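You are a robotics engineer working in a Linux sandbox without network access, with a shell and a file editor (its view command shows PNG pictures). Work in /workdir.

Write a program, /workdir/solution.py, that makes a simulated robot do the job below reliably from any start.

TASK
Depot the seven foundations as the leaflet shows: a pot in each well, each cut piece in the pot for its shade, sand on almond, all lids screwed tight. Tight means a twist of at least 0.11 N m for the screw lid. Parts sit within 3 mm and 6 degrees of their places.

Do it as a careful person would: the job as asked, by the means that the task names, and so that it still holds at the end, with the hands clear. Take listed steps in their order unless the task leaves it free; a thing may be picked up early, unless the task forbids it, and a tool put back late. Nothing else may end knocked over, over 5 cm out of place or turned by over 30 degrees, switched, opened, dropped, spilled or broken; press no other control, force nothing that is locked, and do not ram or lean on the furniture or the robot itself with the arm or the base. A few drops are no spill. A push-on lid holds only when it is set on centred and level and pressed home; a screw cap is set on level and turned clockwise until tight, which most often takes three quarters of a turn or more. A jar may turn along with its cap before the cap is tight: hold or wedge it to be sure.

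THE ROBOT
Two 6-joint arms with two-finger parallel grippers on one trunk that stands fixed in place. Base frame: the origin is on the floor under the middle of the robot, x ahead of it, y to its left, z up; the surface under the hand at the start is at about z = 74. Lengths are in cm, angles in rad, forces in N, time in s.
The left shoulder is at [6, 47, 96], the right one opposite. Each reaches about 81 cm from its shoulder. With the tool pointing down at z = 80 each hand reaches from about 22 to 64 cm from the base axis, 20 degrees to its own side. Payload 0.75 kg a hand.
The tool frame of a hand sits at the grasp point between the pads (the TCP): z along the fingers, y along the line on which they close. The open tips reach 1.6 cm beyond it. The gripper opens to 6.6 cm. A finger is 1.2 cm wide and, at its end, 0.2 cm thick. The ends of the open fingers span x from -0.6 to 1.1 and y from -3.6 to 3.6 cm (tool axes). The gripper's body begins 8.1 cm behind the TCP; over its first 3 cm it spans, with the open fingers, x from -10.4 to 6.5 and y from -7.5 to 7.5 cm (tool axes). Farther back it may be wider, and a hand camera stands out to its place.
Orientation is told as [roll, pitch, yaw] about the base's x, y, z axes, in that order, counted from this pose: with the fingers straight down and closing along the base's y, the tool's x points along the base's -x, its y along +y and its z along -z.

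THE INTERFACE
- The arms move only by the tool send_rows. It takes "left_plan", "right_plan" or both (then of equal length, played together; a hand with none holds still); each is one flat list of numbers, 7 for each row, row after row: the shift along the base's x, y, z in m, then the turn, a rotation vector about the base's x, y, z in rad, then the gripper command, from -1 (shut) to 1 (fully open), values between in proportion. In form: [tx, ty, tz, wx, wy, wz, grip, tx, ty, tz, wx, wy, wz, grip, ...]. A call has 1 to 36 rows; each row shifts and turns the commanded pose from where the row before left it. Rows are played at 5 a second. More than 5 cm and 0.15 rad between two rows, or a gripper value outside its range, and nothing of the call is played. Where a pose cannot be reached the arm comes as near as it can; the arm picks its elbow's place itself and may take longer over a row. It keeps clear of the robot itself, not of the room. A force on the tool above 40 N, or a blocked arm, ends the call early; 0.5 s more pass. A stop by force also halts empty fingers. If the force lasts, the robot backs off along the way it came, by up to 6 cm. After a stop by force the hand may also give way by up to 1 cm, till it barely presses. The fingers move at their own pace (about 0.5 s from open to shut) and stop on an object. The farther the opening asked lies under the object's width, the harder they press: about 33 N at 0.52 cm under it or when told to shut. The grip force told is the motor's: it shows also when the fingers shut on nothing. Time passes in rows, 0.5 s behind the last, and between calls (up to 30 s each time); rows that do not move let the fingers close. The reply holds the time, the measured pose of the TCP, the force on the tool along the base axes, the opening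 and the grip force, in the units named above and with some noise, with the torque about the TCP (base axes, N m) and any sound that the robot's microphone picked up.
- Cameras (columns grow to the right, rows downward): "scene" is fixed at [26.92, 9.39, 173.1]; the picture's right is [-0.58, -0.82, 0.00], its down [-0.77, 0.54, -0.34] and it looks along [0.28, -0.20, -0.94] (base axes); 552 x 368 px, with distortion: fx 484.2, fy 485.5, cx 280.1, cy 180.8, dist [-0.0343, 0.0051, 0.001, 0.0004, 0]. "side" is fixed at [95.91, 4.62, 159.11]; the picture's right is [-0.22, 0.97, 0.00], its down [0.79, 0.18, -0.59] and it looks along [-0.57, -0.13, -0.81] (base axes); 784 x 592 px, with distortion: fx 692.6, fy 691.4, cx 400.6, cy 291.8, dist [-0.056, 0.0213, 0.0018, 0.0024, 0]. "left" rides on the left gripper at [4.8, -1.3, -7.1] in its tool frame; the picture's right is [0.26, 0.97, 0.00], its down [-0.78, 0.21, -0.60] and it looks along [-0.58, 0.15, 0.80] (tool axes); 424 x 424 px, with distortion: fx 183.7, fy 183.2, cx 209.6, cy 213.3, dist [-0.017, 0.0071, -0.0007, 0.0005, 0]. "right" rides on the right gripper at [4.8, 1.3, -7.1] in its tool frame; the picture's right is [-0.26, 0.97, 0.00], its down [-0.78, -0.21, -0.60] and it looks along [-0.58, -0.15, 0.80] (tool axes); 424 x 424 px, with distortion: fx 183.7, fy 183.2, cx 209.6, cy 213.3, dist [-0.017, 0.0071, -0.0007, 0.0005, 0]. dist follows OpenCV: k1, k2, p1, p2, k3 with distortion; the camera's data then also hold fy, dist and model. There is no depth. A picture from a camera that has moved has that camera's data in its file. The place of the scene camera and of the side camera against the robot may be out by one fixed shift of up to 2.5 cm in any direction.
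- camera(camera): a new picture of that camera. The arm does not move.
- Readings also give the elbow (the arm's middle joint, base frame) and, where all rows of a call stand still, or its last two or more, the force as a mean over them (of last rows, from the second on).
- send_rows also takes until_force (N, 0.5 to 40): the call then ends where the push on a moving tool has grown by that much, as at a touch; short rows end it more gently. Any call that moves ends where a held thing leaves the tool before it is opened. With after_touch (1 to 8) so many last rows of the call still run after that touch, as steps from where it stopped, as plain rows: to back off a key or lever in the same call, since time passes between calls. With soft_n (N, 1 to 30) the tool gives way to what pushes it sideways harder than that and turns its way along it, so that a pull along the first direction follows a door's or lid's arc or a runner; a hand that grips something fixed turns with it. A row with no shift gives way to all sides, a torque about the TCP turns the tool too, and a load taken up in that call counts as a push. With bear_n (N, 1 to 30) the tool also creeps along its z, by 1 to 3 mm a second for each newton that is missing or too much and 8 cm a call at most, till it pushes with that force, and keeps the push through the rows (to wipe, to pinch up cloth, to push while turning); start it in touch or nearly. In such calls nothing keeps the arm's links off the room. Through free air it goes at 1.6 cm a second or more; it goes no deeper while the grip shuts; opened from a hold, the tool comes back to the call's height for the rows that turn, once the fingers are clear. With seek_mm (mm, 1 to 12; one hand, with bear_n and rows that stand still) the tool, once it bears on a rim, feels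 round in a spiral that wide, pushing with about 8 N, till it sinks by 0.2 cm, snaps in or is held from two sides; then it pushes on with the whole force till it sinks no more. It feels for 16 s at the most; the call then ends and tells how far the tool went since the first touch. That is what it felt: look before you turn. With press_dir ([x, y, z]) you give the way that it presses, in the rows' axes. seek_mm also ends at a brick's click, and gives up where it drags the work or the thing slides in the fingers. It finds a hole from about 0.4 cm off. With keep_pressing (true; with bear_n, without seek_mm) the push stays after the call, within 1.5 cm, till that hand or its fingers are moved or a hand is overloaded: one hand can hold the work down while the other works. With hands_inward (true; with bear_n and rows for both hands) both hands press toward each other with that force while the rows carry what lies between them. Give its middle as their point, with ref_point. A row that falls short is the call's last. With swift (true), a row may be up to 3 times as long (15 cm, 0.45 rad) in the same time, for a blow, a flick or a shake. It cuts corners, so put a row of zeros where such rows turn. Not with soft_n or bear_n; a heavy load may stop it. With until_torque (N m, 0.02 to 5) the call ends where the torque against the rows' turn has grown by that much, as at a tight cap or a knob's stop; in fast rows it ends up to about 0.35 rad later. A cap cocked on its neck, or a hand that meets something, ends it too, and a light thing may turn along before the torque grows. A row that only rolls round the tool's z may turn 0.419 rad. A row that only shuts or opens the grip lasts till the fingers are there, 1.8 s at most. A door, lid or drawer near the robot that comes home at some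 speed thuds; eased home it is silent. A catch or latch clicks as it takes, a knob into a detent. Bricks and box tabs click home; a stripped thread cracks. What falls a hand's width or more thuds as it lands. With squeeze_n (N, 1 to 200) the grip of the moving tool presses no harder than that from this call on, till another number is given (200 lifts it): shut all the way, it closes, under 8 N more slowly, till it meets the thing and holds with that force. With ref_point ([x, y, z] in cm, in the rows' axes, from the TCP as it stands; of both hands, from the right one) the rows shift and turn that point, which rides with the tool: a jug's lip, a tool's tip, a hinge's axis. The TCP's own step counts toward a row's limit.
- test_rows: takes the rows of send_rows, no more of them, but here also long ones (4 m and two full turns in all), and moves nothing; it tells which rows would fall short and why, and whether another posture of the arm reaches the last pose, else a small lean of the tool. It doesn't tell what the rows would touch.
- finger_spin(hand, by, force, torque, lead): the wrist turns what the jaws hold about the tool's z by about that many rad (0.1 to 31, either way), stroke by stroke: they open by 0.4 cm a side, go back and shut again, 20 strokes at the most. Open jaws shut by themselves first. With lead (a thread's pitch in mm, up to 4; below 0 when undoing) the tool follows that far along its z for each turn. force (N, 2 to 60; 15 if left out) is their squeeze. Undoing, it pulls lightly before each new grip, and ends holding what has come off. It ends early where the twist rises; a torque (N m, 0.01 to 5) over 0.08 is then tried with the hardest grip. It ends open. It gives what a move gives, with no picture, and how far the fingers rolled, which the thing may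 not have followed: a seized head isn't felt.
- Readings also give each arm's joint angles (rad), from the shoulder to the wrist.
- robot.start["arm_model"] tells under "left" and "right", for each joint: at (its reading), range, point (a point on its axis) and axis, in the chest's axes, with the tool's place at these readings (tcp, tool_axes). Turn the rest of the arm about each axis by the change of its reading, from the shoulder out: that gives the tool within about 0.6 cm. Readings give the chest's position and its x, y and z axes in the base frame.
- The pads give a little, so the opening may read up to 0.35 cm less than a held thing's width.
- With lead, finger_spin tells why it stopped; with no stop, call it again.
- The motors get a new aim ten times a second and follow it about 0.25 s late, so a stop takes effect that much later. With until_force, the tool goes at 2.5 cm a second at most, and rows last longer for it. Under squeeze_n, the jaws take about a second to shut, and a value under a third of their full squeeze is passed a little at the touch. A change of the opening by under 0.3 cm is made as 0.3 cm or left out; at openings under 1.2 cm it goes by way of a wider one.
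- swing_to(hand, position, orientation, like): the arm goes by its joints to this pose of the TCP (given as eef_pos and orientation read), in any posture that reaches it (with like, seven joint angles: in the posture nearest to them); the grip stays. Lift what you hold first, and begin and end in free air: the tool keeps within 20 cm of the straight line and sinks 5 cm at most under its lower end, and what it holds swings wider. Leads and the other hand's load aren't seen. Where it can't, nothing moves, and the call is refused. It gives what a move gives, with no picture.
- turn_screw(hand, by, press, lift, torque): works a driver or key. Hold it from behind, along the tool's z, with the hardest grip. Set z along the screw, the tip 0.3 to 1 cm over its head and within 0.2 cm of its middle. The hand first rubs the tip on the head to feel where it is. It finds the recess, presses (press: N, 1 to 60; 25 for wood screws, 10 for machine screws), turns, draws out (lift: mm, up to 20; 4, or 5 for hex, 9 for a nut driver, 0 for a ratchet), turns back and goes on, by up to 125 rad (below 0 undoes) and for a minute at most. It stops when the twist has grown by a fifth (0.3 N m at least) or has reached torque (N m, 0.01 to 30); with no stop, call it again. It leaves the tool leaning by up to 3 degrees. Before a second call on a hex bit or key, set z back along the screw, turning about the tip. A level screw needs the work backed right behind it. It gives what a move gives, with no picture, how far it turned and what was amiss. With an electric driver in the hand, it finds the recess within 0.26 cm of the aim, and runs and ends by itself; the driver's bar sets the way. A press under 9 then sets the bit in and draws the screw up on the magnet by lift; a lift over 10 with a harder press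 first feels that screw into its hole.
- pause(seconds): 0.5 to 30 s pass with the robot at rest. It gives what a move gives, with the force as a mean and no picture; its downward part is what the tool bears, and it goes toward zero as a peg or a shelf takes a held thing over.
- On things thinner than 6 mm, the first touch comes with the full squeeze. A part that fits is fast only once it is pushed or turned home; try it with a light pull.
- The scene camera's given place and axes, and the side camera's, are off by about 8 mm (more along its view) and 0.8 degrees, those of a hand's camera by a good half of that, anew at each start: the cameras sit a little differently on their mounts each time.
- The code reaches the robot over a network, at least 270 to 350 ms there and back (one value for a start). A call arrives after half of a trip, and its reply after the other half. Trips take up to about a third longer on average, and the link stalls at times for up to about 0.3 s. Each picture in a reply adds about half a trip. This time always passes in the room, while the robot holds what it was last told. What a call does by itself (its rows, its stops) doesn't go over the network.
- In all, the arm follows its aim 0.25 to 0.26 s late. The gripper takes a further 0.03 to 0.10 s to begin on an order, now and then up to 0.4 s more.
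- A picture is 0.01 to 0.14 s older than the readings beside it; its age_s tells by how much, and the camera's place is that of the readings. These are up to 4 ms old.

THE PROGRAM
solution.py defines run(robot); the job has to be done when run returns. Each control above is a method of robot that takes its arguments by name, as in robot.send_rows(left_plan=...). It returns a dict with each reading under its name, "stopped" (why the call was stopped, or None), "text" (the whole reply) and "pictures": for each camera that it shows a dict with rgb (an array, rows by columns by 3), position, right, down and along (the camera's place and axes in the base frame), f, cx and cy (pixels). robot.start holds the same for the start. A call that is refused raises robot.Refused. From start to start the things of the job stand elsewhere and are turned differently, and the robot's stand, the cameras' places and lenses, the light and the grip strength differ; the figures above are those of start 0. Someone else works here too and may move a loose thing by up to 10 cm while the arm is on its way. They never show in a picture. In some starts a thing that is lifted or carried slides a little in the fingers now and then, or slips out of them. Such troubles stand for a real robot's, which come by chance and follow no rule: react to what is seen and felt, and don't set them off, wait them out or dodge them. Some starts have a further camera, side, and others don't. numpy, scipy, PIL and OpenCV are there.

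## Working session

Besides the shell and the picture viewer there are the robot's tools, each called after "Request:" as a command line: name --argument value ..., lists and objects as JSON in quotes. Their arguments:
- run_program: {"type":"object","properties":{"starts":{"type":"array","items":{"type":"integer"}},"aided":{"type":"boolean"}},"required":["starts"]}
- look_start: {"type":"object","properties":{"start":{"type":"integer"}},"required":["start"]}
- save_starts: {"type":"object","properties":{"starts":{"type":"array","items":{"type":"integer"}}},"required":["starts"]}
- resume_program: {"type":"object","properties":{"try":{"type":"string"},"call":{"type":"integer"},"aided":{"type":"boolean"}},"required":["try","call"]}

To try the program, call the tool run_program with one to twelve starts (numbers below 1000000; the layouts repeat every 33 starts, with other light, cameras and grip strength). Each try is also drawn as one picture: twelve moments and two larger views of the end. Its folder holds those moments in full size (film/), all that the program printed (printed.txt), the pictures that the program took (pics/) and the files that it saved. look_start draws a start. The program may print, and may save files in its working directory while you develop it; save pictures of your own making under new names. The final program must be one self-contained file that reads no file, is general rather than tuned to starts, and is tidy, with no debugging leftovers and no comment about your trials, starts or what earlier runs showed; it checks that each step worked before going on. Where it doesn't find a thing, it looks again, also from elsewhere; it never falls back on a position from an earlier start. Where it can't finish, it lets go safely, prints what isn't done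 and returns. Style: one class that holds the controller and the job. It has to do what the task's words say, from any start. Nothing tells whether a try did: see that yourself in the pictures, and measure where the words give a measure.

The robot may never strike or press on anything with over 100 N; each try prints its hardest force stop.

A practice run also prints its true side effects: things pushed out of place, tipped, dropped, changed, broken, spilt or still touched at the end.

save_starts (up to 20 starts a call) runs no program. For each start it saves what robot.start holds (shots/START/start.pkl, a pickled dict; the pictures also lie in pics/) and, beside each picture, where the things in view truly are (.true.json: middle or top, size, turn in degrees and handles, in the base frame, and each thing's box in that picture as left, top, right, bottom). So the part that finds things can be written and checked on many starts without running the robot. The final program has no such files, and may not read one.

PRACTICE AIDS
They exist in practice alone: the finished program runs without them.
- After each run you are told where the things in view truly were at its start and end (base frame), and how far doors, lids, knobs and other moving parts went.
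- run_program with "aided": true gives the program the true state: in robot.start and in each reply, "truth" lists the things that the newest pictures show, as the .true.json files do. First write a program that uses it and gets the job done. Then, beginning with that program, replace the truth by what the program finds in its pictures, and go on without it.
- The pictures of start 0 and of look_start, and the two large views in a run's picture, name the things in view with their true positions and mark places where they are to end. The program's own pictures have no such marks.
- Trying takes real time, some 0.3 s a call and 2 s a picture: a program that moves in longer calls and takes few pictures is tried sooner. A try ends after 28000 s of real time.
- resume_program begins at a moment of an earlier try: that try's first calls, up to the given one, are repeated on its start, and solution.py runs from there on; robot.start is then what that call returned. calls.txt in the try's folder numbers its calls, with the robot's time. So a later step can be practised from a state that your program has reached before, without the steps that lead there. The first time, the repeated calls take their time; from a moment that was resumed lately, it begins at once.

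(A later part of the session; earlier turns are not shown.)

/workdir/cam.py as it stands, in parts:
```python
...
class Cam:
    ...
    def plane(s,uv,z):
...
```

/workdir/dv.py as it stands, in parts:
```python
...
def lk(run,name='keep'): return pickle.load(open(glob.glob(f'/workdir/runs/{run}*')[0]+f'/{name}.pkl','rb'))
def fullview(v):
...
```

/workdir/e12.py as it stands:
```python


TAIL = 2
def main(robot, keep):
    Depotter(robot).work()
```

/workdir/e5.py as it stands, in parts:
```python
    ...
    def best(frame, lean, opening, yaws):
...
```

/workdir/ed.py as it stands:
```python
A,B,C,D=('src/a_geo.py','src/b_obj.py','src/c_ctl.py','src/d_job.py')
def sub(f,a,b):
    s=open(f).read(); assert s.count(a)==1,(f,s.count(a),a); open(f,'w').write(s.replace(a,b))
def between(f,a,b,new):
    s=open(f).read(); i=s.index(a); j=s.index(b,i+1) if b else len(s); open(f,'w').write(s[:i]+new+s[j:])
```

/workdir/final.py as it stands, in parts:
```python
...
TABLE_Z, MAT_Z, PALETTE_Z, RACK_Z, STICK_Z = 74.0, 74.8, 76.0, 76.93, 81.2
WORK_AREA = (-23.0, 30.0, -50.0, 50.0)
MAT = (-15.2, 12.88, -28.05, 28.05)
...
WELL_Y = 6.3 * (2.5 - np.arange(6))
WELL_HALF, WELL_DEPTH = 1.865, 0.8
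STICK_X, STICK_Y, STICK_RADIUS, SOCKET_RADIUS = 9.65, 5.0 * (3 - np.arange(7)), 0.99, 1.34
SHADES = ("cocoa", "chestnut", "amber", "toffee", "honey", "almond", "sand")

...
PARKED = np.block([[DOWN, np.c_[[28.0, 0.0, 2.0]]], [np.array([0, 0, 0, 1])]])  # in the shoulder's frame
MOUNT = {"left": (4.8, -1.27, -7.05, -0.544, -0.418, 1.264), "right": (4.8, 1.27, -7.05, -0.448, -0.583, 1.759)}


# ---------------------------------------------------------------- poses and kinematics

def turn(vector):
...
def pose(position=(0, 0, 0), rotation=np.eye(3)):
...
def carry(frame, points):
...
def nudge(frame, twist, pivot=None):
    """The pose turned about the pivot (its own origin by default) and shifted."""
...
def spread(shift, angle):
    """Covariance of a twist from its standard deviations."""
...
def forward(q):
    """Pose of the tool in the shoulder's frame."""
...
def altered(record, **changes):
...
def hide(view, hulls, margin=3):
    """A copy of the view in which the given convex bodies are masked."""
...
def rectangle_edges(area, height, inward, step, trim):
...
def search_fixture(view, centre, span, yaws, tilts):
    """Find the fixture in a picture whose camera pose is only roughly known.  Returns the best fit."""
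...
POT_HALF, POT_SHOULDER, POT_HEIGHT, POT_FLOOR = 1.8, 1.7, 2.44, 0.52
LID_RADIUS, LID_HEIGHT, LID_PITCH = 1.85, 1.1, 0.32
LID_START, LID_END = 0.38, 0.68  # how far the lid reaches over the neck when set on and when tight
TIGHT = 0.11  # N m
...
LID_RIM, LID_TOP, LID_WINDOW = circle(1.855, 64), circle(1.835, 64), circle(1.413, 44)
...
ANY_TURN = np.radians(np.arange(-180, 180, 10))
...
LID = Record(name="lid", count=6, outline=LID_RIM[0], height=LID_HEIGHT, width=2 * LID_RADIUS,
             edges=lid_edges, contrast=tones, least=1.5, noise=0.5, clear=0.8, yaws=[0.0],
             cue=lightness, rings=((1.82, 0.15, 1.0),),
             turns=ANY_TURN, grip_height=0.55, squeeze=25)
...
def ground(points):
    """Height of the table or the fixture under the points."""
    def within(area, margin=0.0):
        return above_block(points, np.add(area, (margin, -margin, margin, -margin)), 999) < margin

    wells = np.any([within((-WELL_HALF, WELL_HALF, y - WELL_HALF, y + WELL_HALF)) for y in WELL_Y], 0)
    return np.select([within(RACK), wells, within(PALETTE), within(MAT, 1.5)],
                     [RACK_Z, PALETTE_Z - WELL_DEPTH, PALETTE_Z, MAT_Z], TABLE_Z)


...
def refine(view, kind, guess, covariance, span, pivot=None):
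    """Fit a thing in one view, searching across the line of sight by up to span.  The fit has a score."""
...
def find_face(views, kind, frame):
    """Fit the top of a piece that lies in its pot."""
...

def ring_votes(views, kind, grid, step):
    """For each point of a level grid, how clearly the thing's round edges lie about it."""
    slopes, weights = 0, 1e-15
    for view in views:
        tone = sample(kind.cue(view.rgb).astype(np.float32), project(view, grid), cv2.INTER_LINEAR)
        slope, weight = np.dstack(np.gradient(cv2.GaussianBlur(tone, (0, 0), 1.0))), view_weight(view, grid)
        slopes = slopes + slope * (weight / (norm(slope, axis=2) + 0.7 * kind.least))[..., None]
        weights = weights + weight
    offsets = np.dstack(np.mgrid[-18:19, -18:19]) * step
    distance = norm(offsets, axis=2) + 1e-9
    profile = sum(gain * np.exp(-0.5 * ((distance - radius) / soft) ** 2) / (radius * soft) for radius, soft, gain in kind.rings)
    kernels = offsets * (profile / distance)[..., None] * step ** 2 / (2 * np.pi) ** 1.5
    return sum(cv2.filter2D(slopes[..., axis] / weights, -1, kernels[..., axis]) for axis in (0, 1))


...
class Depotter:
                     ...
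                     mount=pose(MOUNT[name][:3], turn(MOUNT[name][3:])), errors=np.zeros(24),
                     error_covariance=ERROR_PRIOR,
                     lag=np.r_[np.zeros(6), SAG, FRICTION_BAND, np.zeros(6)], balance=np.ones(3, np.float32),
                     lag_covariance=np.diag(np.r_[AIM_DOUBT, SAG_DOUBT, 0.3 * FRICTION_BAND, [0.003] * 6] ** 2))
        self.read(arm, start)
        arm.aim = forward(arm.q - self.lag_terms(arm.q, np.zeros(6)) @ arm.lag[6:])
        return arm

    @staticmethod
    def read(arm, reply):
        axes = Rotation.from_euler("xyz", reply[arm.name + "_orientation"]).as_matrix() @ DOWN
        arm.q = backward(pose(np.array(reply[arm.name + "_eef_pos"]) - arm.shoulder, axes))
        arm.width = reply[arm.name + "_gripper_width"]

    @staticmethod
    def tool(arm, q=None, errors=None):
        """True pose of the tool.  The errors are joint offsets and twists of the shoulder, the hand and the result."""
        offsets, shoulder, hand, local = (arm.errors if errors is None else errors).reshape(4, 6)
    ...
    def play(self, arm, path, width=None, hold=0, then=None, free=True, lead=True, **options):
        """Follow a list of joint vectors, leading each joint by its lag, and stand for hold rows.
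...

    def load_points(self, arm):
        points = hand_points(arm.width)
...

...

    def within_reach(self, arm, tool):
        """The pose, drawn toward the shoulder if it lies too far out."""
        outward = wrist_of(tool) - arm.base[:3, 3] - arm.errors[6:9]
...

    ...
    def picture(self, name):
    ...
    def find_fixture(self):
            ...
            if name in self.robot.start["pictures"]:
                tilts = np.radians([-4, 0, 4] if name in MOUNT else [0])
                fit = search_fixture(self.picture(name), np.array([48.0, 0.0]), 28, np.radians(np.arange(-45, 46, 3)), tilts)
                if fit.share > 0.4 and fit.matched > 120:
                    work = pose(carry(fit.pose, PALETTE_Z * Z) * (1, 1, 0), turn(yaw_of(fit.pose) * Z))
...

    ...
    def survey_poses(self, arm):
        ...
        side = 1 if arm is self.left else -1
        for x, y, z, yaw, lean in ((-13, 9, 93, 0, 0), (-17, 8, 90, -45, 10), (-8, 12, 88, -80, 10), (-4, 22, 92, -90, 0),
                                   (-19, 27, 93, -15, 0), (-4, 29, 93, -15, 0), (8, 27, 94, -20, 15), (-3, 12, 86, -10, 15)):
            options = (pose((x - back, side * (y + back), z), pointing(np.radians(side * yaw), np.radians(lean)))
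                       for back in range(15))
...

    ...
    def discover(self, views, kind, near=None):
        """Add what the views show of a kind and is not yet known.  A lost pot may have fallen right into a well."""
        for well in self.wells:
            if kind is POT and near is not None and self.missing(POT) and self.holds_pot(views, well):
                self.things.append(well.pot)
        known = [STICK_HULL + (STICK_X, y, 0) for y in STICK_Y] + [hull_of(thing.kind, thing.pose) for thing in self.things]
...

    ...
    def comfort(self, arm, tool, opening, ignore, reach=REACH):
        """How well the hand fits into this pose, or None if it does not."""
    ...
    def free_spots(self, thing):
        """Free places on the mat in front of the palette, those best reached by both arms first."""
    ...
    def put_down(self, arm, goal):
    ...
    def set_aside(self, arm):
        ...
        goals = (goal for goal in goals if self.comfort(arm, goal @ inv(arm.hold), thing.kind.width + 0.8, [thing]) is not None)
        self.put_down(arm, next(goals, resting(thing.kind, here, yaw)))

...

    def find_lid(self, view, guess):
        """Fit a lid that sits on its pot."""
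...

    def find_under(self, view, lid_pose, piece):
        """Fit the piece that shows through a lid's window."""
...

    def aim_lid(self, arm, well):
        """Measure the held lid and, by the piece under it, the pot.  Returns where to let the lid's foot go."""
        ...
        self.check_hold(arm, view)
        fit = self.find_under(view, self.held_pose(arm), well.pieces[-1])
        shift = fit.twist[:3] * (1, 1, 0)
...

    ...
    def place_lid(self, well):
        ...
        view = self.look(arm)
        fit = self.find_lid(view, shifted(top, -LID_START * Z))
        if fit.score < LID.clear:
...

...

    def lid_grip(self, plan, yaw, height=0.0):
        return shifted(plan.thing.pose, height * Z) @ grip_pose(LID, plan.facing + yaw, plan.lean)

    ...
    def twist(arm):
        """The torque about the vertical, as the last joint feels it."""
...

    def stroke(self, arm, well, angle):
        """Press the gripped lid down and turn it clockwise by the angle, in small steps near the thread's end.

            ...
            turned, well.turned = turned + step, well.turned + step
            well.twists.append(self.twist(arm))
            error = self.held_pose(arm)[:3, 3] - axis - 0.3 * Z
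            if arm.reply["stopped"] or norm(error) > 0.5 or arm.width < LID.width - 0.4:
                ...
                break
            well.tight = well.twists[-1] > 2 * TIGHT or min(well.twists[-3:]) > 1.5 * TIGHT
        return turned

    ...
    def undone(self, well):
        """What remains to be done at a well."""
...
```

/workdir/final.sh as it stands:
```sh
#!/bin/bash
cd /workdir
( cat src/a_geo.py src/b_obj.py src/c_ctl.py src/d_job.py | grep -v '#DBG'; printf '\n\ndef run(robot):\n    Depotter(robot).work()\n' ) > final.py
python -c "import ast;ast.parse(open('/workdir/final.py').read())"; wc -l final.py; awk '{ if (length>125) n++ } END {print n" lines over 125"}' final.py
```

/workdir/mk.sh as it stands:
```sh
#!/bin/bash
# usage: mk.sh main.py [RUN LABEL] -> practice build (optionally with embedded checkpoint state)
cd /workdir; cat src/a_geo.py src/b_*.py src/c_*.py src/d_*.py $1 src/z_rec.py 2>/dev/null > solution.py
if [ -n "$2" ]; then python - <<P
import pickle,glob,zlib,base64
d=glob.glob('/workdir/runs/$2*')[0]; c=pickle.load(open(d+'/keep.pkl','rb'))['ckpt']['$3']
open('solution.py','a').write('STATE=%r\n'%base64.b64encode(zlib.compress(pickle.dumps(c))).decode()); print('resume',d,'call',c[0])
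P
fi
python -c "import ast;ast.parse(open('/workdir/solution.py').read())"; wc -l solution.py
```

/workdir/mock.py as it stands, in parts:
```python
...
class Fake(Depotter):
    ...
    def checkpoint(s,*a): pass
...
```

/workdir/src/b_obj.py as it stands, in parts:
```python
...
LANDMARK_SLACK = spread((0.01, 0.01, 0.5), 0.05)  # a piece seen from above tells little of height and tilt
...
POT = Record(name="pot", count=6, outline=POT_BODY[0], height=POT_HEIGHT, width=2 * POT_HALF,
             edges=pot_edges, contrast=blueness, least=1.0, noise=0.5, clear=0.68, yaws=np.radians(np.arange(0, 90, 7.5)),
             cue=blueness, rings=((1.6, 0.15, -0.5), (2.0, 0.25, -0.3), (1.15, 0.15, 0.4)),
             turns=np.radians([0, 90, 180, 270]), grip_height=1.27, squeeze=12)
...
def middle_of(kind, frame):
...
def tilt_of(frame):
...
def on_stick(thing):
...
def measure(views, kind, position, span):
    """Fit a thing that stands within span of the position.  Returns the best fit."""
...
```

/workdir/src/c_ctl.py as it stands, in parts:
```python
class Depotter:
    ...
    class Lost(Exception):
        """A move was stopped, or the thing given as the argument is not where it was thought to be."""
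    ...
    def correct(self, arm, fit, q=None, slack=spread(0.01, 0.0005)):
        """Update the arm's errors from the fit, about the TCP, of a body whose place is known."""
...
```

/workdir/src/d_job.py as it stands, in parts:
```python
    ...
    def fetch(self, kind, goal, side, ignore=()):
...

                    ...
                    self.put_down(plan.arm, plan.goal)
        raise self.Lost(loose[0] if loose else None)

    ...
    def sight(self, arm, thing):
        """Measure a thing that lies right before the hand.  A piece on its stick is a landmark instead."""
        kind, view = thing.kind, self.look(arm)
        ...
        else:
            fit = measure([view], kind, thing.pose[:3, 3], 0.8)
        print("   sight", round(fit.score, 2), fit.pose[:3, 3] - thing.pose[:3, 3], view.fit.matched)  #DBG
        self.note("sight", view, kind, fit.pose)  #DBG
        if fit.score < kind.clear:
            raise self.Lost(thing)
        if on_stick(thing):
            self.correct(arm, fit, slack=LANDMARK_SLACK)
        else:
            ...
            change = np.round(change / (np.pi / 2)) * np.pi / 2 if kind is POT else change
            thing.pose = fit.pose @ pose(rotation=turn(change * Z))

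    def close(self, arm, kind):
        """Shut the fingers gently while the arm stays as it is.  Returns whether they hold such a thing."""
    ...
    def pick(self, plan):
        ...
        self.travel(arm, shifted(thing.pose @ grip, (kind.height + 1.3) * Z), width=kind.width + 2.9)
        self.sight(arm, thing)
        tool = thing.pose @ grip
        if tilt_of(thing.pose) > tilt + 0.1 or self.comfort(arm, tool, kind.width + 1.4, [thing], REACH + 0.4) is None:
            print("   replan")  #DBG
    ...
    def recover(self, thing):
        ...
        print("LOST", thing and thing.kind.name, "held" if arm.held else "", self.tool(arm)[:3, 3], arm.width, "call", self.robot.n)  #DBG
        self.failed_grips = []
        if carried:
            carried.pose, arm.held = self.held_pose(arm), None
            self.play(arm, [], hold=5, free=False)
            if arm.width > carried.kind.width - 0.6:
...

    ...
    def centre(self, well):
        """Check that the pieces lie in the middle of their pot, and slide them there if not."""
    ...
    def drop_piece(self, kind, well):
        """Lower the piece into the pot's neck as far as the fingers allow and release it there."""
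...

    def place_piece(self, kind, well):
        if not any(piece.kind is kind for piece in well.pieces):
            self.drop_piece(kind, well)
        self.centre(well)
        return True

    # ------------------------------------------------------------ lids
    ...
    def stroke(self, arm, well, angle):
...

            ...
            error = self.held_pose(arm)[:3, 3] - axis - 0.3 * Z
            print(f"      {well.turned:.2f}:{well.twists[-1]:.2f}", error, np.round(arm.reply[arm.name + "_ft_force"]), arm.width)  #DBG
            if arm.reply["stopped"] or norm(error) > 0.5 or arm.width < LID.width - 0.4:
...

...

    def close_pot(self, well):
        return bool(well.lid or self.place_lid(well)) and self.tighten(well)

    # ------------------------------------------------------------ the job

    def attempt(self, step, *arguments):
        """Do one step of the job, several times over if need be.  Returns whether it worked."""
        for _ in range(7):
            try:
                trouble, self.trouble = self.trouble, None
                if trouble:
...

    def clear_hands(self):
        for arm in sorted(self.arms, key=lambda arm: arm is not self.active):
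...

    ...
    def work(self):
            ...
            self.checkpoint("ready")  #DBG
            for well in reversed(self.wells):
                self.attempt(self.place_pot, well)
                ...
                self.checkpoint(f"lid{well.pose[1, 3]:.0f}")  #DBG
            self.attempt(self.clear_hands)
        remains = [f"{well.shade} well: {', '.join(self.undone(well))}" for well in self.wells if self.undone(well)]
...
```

```bash
cd /workdir; python - <<'P'
from ed import *
# sight returns success; a failed sight rules out that approach
sub(D,'''        """Measure a thing that lies right before the hand.  A piece on its stick is a landmark instead."""''',
'''        """Measure a thing that lies right before the hand.  Returns whether it is there.

        A piece on its stick serves as a landmark instead.
        """''')
sub(D,"            fit = measure([view], kind, thing.pose[:3, 3], 0.8)\n","            fit = max((measure([view], kind, thing.pose[:3, 3], span) for span in (0.8, 0.24)), key=lambda fit: fit.score)\n")
sub(D,'''        if fit.score < kind.clear:
            raise self.Lost(thing)
        if on_stick(thing):
            self.correct(arm, fit, slack=LANDMARK_SLACK)''','''        if fit.score < kind.clear:
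            return False
        if on_stick(thing):
            self.correct(arm, fit, slack=LANDMARK_SLACK)''')
sub(D,'''            thing.pose = fit.pose @ pose(rotation=turn(change * Z))
''','''            thing.pose = fit.pose @ pose(rotation=turn(change * Z))
        return True
''')
sub(D,'''        self.sight(arm, thing)
        tool = thing.pose @ grip
''','''        seen, tool = self.sight(arm, thing), thing.pose @ grip
        if not seen:
            self.failed_grips.append(tool)
            raise self.Lost(thing)
''')
sub(D,'''        self.failed_grips = []
        if carried:''','''        if carried:''')
sub(D,'''        raise self.Lost(loose[0] if loose else None)''','''        self.failed_grips = []
        raise self.Lost(loose[0] if loose else None)''')
sub(D,'''    def place_piece(self, kind, well):
        if not any(piece.kind is kind for piece in well.pieces):
            self.drop_piece(kind, well)
        self.centre(well)
        return True
''','''    def fill_pot(self, well):
        if well.pieces:
            self.centre(well)
        for kind in well.due[len(well.pieces):]:
            self.drop_piece(kind, well)
            self.centre(well)
        return True
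''')
sub(D,'''    def close_pot(self, well):
''','''    def close_pot(self, well):
        if len(well.pieces) < len(well.due):
            self.fill_pot(well)
''')
sub(D,'''        for _ in range(7):
            try:
                trouble''','''        self.failed_grips = []
        for _ in range(6):
            try:
                trouble''')
sub(D,'''    def clear_hands(self):''','''    def at_each(self, step, wells):
        """Do a step at each of the wells, coming back once to those where it failed.  Returns those where it worked."""
        failed = [well for well in wells if not self.attempt(step, well)]
        failed = [well.shade for well in failed if not self.attempt(step, well)]
        return [well for well in self.wells if any(well is other for other in wells) and well.shade not in failed]

    def clear_hands(self):''')
between(D,'''            for well in reversed(self.wells):''','''            self.attempt(self.clear_hands)''','''            potted = self.at_each(self.place_pot, self.wells[::-1])
            self.checkpoint("pots")  #DBG
            filled = self.at_each(self.fill_pot, potted[::-1])
            self.checkpoint("pieces")  #DBG
            self.at_each(self.close_pot, filled)
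''')
sub(D,"        return [well for well in self.wells if any(well is other for other in wells) and well.shade not in failed]","        return [well for well in wells if well.shade not in failed]")
P
tail -45 src/d_job.py
cat > t132.py <<'P'
from dv import *
K=lk('041_start193')
for n in (142,156,169,182,195,208,221):
    v=fullview([x for x in K['notes'] if x[0]=='sight' and x[4]==n][0][1])
    print(n,[(round(float(f.score),2),middle_of(POT,f.pose),round(np.degrees(tilt_of(f.pose)))) for f in (measure([v],POT,np.array([-15.8,28.9,74.5]),s) for s in (0.8,0.24))])
P
python t132.py
```

```text
    # ------------------------------------------------------------ the job

    def attempt(self, step, *arguments):
        """Do one step of the job, several times over if need be.  Returns whether it worked."""
        self.failed_grips = []
        for _ in range(6):
            try:
                trouble, self.trouble = self.trouble, None
                if trouble:
                    self.recover(*trouble.args)
                if step(*arguments):
                    return True
            except self.Lost as lost:
                self.trouble = lost
        return False

    def at_each(self, step, wells):
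        """Do a step at each of the wells, coming back once to those where it failed.  Returns those where it worked."""
        failed = [well for well in wells if not self.attempt(step, well)]
        failed = [well.shade for well in failed if not self.attempt(step, well)]
        return [well for well in wells if well.shade not in failed]

    def clear_hands(self):
        for arm in sorted(self.arms, key=lambda arm: arm is not self.active):
            self.park(arm)
        return True

    def undone(self, well):
        """What remains to be done at a well."""
        steps = [("pot", well.pot), *((kind.name, k < len(well.pieces)) for k, kind in enumerate(well.due)),
                 ("lid", well.lid), ("tightening", well.tight)]
        return [name for name, done in steps if not done]

    def work(self):
        if self.attempt(self.prepare):
            self.checkpoint("ready")  #DBG
            potted = self.at_each(self.place_pot, self.wells[::-1])
            self.checkpoint("pots")  #DBG
            filled = self.at_each(self.fill_pot, potted[::-1])
            self.checkpoint("pieces")  #DBG
            self.at_each(self.close_pot, filled)
            self.attempt(self.clear_hands)
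        remains = [f"{well.shade} well: {', '.join(self.undone(well))}" for well in self.wells if self.undone(well)]
        print("Not done - " + "; ".join(remains) if remains else "All seven pieces are in their pots and all lids are tight.")
142 [(0.66, array([-16.08,  29.43,  75.56]), 15), (0.77, array([-16.1 ,  29.31,  75.69]), 16)]
156 [(0.92, array([-16.  ,  29.22,  75.66]), 17), (0.94, array([-16.  ,  29.22,  75.65]), 17)]
169 [(0.94, array([-16.  ,  29.22,  75.65]), 17), (0.92, array([-16.  ,  29.22,  75.65]), 17)]
182 [(0.92, array([-15.96,  29.12,  75.68]), 18), (0.93, array([-15.97,  29.16,  75.64]), 17)]
195 [(0.91, array([-15.99,  29.21,  75.63]), 17), (0.93, array([-15.99,  29.21,  75.63]), 17)]
208 [(0.86, array([-15.95,  29.17,  75.67]), 18), (0.92, array([-15.96,  29.18,  75.66]), 17)]
221 [(0.88, array([-15.96,  29.18,  75.67]), 17), (0.89, array([-15.96,  29.17,  75.68]), 17)]
```

```bash
cd /workdir; python - <<'P'
from ed import *
between(D,"    def find_lid(self, view, guess):","    def aim_lid(","")
sub(B,"def ring_votes(views",'''def find_lid(view, guess):
    """Fit a lid that sits on its pot."""
    return refine(view, LID, guess, spread((0.1, 0.1, 0.2), 0.03), 0.4)


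def find_under(view, lid_pose, piece):
    """Fit the piece that shows through a lid's window."""
    window = hide(altered(view, hidden=0 * view.hidden), [carry(lid_pose, LID_WINDOW[0] * 0.9 + LID_HEIGHT * Z)], 0)
    return find_face([altered(view, hidden=1 - window.hidden)], piece.kind, piece.pose)


def ring_votes(views''')
s=open(D).read().replace("self.find_lid(","find_lid(").replace("self.find_under(","find_under("); open(D,'w').write(s)
sub(C,"    def load_points(self, arm):","    @staticmethod\n    def load_points(arm):")
sub(C,"    def within_reach(self, arm, tool):","    @staticmethod\n    def within_reach(arm, tool):")
sub(D,"    def lid_grip(self, plan, yaw, height=0.0):","    @staticmethod\n    def lid_grip(plan, yaw, height=0.0):")
sub(D,"    def undone(self, well):","    @staticmethod\n    def undone(well):")
P
./final.sh; python chk.py; awk 'length>124 {print NR": "$0}' final.py
```

```text
1812 final.py
16 lines over 125
unused def run
unused def __init__
agreement unused {'count', 'score'}
self attrs undefined set()
robot attrs {'send_rows', 'camera', 'Refused', 'start'}
fields never read {None}
279: WELL_EDGES = np.concatenate([rectangle_edges((-WELL_HALF, WELL_HALF, y - WELL_HALF, y + WELL_HALF), PALETTE_Z, -1, 0.5, 0.45)
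495: OVERHEAD = -np.radians([28, 31, 34, 37, 40, 43, 46, 49, 25, 22])  # leaning back, the hand has its camera right above its fingertips
564:     normal, height = min(((facet[:3], -facet[3] / facet[2]) for facet in facets if facet[2] > 0.1), key=lambda plane: plane[1])
697:     profile = sum(gain * np.exp(-0.5 * ((distance - radius) / soft) ** 2) / (radius * soft) for radius, soft, gain in kind.rings)
800:         return nudge(nudge(arm.base, shoulder) @ forward((arm.q if q is None else q) + offsets) @ nudge(np.eye(4), hand), local)
945:         """The turns of the forearm and the wrist that shift what is held sideways, and that of the shoulder for its height."""
1067:                 fit = search_fixture(self.picture(name), np.array([48.0, 0.0]), 28, np.radians(np.arange(-45, 46, 3)), tilts)
1091:                                    (-19, 27, 93, -15, 0), (-4, 29, 93, -15, 0), (8, 27, 94, -20, 15), (-3, 12, 86, -10, 15)):
1133:             gaps = [norm(thing.pose[:2, 3] - fit.pose[:2, 3]) - 0.35 * (thing.kind.width + kind.width) for thing in self.things]
1202:         options = [(self.comfort(arm, frame @ grip_pose(kind, yaw, lean), opening, ignore, reach), yaw) for yaw in kind.turns]
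1247:                     plans.append((first.cost + second.cost, altered(first, cost=max(first.cost, second.cost), skew=skew, relay=True)))
1380:         goals = (pose(spot, turn((yaw + change) * Z)) for spot in sorted(self.free_spots(thing), key=lambda spot: norm(spot - here))
1382:         goals = (goal for goal in goals if self.comfort(arm, goal @ inv(arm.hold), thing.kind.width + 0.8, [thing]) is not None)
1411:             if carried and carried.kind is not POT and well.pot and not well.lid and norm((carried.pose - well.pose)[:2, 3]) < 1:
1492:         well.pot.pose, piece.pose = pose((*best.neck.pose[:2, 3], well.pose[2, 3])), pose((*best.faces[-1].pose[:2, 3], best.seat))
1581:         """Rest the held lid on the rim, well off its middle, to learn how low it hangs.  Returns whether that is as expected."""
1678:         """Twist a lid against its thread's start, which wedges the pot in its well, and pull.  Returns whether it came off."""
1716:             lid.pose[2, 3] = well.pose[2, 3] + POT_HEIGHT - min(LID_START + LID_PITCH * (well.turned + step) / (2 * np.pi), LID_END)
1808:         print("Not done - " + "; ".join(remains) if remains else "All seven pieces are in their pots and all lids are tight.")
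```

```bash
cd /workdir; python - <<'P'
import glob,re,numpy as np
for f in sorted(glob.glob('runs/041*/out.txt')+glob.glob('runs/035*/out.txt')):
    t=open(f).read(); out=[]
    for b in t.split('   strokes')[1:]:
        b=b.split('screwed')[0]; v=np.array([(float(a),float(c)) for a,c in re.findall(r'^ +(\d+\.\d+):(\d+\.\d+)',b,re.M)])
        if len(v)<4: continue
        free=v[v[:,0]<5.5,1]; out.append(f"{b.split()[0][0]} {np.median(free):.2f}/{free.max():.2f} "+','.join(f'{x*100:.0f}' for x in v[-4:,1]))
    print(f[5:17],' | '.join(out))
P
```

```text
035_start149 l 0.01/0.03 12,18,21,27 | l 0.04/0.07 3,7,13,23 | r 0.02/0.05 17,10,13,33 | r 0.02/0.07 7,20,18,37 | r 0.04/0.13 2,7,16,30 | r 0.02/0.03 4,12,13,22
035_start152 l 0.03/0.07 12,13,15,34 | l 0.01/0.04 8,13,14,27 | r 0.02/0.05 8,6,14,26 | r 0.01/0.04 8,15,17,23 | r 0.03/0.09 6,11,21,24 | r 0.05/0.08 1,7,8,25
035_start154 l 0.06/0.08 6,11,21,25 | r 0.03/0.07 4,18,20,24 | r 0.01/0.03 4,11,17,28 | r 0.06/0.10 12,20,20,36 | r 0.03/0.10 12,9,15,23 | r 0.05/0.06 15,17,20,24
035_start155 l 0.02/0.04 14,13,17,38 | l 0.04/0.05 1,2,8,22 | r 0.03/0.08 4,14,19,25 | r 0.01/0.09 2,7,21,23 | r 0.05/0.08 7,12,19,26 | r 0.03/0.07 10,14,21,38
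035_start156 l 0.03/0.10 2,11,15,23 | l 0.04/0.07 9,10,13,24 | r 0.02/0.11 8,11,12,27 | r 0.02/0.06 2,7,14,25 | r 0.04/0.07 3,5,11,24 | r 0.04/0.07 13,19,19,22
035_start164 l 0.04/0.09 8,11,18,30 | r 0.02/0.03 6,12,17,25 | r 0.04/0.08 14,20,21,30 | r 0.06/0.08 9,15,17,23 | r 0.06/0.08 11,16,19,31 | r 0.04/0.09 11,8,21,30
041_start190 l 0.04/0.05 12,17,20,27 | r 0.04/0.08 8,13,17,29 | r 0.02/0.06 5,15,20,27 | r 0.03/0.10 11,19,22,25 | r 0.03/0.08 2,7,22,23 | r 0.08/0.11 4,5,15,22
041_start191 l 0.02/0.06 11,18,22,28 | l 0.02/0.04 0,7,14,29 | r 0.04/0.08 2,12,13,27 | r 0.02/0.05 9,17,20,39 | r 0.03/0.07 13,21,21,22 | r 0.02/0.07 5,9,18,22
041_start192 l 0.02/0.04 7,15,21,25 | l 0.01/0.07 4,5,14,37 | r 0.01/0.05 6,7,19,31 | r 0.02/0.05 6,12,20,36 | r 0.06/0.08 13,17,20,33 | r 0.05/0.09 13,16,21,38
041_start193 l 0.01/0.02 6,11,15,32 | r 0.01/0.06 1,8,18,34 | r 0.03/0.06 9,14,20,28 | r 0.04/0.07 0,12,19,26 | r 0.03/0.09 0,0,12,23
041_start195 l 0.06/0.08 0,9,13,24 | l 0.02/0.05 3,3,7,22 | r 0.02/0.04 7,12,21,29 | r 0.02/0.06 2,12,16,24 | r 0.05/0.07 12,19,21,35 | r 0.03/0.06 1,7,14,24
041_start196 l 0.03/0.09 1,8,11,23 | l 0.02/0.03 2,10,14,26 | r 0.01/0.03 3,13,15,27 | r 0.04/0.06 11,18,19,40 | r 0.05/0.10 4,10,14,24 | r 0.03/0.09 8,10,14,24
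```

```bash
cd /workdir; python - <<'P'
from ed import *
sub(D,'''    def stroke(self, arm, well, angle):''','''    def is_tight(self, arm, well):
        """Whether the twist is twice that asked for, also when read again, or has been well over it for three steps."""
        twists = [self.twist(arm)]
        while len(twists) < 3 and np.mean(twists) > 2 * TIGHT:
            self.play(arm, [], free=False)
            twists.append(self.twist(arm))
        well.twists.append(np.mean(twists))
        if len(twists) > 1: print("      again", np.array(twists))  #DBG
        return well.twists[-1] > 2 * TIGHT or min(well.twists[-3:]) > 1.5 * TIGHT

    def stroke(self, arm, well, angle):''')
sub(D,"            well.twists.append(self.twist(arm))\n","")
sub(D,'''{well.turned:.2f}:{well.twists[-1]:.2f}"''','''{well.turned:.2f}:{self.twist(arm):.2f}"''')
sub(D,"            well.tight = well.twists[-1] > 2 * TIGHT or min(well.twists[-3:]) > 1.5 * TIGHT\n        return turned","            well.tight = self.is_tight(arm, well)\n        return turned")
# long lines
sub(A,'''WELL_EDGES = np.concatenate([rectangle_edges((-WELL_HALF, WELL_HALF, y - WELL_HALF, y + WELL_HALF), PALETTE_Z, -1, 0.5, 0.45)
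                             for y in WELL_Y])''','''WELL_EDGES = np.concatenate([rectangle_edges(area, PALETTE_Z, -1, 0.5, 0.45) for area in WELLS])''')
sub(A,"WELL_HALF, WELL_DEPTH = 1.865, 0.8\n","WELL_HALF, WELL_DEPTH = 1.865, 0.8\nWELLS = [(-WELL_HALF, WELL_HALF, y - WELL_HALF, y + WELL_HALF) for y in WELL_Y]\n")
sub(B,"    wells = np.any([within((-WELL_HALF, WELL_HALF, y - WELL_HALF, y + WELL_HALF)) for y in WELL_Y], 0)","    wells = np.any([within(area) for area in WELLS], 0)")
sub(B,"  # leaning back, the hand has its camera right above its fingertips","  # leans that put the hand's camera above its fingertips")
sub(B,'''    normal, height = min(((facet[:3], -facet[3] / facet[2]) for facet in facets if facet[2] > 0.1), key=lambda plane: plane[1])
''','''    planes = [(facet[:3], -facet[3] / facet[2]) for facet in facets if facet[2] > 0.1]
    normal, height = min(planes, key=lambda plane: plane[1])
''')
sub(B,"/ (radius * soft) for radius, soft, gain in kind.rings)","/ (radius * soft)\n                  for radius, soft, gain in kind.rings)")
sub(C,'''        return nudge(nudge(arm.base, shoulder) @ forward((arm.q if q is None else q) + offsets) @ nudge(np.eye(4), hand), local)
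''','''        linkage = forward((arm.q if q is None else q) + offsets)
        return nudge(nudge(arm.base, shoulder) @ linkage @ nudge(np.eye(4), hand), local)
''')
sub(C,'"""The turns of the forearm and the wrist that shift what is held sideways, and that of the shoulder for its height."""','"""The turns of forearm and wrist that shift what is held sideways, and that of the shoulder for its height."""')
sub(C,'''                tilts = np.radians([-4, 0, 4] if name in MOUNT else [0])
                fit = search_fixture(self.picture(name), np.array([48.0, 0.0]), 28, np.radians(np.arange(-45, 46, 3)), tilts)
''','''                yaws, tilts = np.radians(np.arange(-45, 46, 3)), np.radians([-4, 0, 4] if name in MOUNT else [0])
                fit = search_fixture(self.picture(name), TABLE_MIDDLE, 28, yaws, tilts)
''')
sub(A,"WORK_AREA = (","TABLE_MIDDLE = np.array([48.0, 0.0])  # of the part that the arms reach, in the robot's base frame\nWORK_AREA = (")
between(C,"        for x, y, z, yaw, lean in ((-13, 9, 93, 0, 0)","            options = (pose((x - back","        for x, y, z, yaw, lean in SURVEY:\n")
sub(A,'''"right": (4.8, 1.27, -7.05, -0.448, -0.583, 1.759)}
''','''"right": (4.8, 1.27, -7.05, -0.448, -0.583, 1.759)}
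# Where the left hand looks from: x, y, z, and its yaw and lean in degrees.  The right hand mirrors it.
SURVEY = ((-13, 9, 93, 0, 0), (-17, 8, 90, -45, 10), (-8, 12, 88, -80, 10), (-4, 22, 92, -90, 0),
          (-19, 27, 93, -15, 0), (-4, 29, 93, -15, 0), (8, 27, 94, -20, 15), (-3, 12, 86, -10, 15))
''')
sub(D,"- 0.35 * (thing.kind.width + kind.width) for thing in self.things]","- 0.35 * (thing.kind.width + kind.width)\n                    for thing in self.things]")
sub(D,"opening, ignore, reach), yaw) for yaw in kind.turns]","opening, ignore, reach), yaw)\n                   for yaw in kind.turns]")
sub(D,'''                    plans.append((first.cost + second.cost, altered(first, cost=max(first.cost, second.cost), skew=skew, relay=True)))
''','''                    costs = first.cost, second.cost
                    plans.append((sum(costs), altered(first, cost=max(costs), skew=skew, relay=True)))
''')
between(D,"        goals = (pose(spot, turn((yaw + change) * Z)) for spot in sorted(","        self.put_down(arm, next(goals",'''        spots, opening = sorted(self.free_spots(thing), key=lambda spot: norm(spot - here)), thing.kind.width + 0.8
        goals = (pose(spot, turn((yaw + change) * Z)) for spot in spots for change in sorted(ANY_TURN[::2], key=abs))
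        goals = (goal for goal in goals if self.comfort(arm, goal @ inv(arm.hold), opening, [thing]) is not None)
''')
sub(D,'''        for well in self.wells:
            if carried and carried.kind is not POT and well.pot and not well.lid and norm((carried.pose - well.pose)[:2, 3]) < 1:
''','''        for well in (well for well in self.wells if well.pot and not well.lid):
            if carried and carried.kind is not POT and norm((carried.pose - well.pose)[:2, 3]) < 1:
''')
sub(D,'''        well.pot.pose, piece.pose = pose((*best.neck.pose[:2, 3], well.pose[2, 3])), pose((*best.faces[-1].pose[:2, 3], best.seat))
''','''        well.pot.pose = pose((*best.neck.pose[:2, 3], well.pose[2, 3]))
        piece.pose = pose((*best.faces[-1].pose[:2, 3], best.seat))
''')
sub(D,'"""Rest the held lid on the rim, well off its middle, to learn how low it hangs.  Returns whether that is as expected."""','"""Rest the held lid off-centre on the rim to learn how low it hangs.  Returns whether that is as expected."""')
sub(D,'''"""Twist a lid against its thread's start, which wedges the pot in its well, and pull.  Returns whether it came off."""''','''"""Twist a lid back against its thread's start, which wedges the pot, and pull.  Returns whether it came off."""''')
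sub(D,'''            lid.pose[2, 3] = well.pose[2, 3] + POT_HEIGHT - min(LID_START + LID_PITCH * (well.turned + step) / (2 * np.pi), LID_END)
''','''            overlap = min(LID_START + LID_PITCH * (well.turned + step) / (2 * np.pi), LID_END)
            lid.pose[2, 3] = well.pose[2, 3] + POT_HEIGHT - overlap
''')
sub(D,'''"All seven pieces are in their pots and all lids are tight."''','''"All pieces are in their pots and all lids are tight."''')
P
./final.sh; python chk.py; awk 'length>124 {print NR": "$0}' final.py; cp -r src src_bak9; ./mk.sh e12.py
```

```text
1831 final.py
 lines over 125
unused def run
unused def __init__
agreement unused {'count', 'score'}
self attrs undefined set()
robot attrs {'Refused', 'start', 'send_rows', 'camera'}
fields never read {None}
1939 solution.py
```

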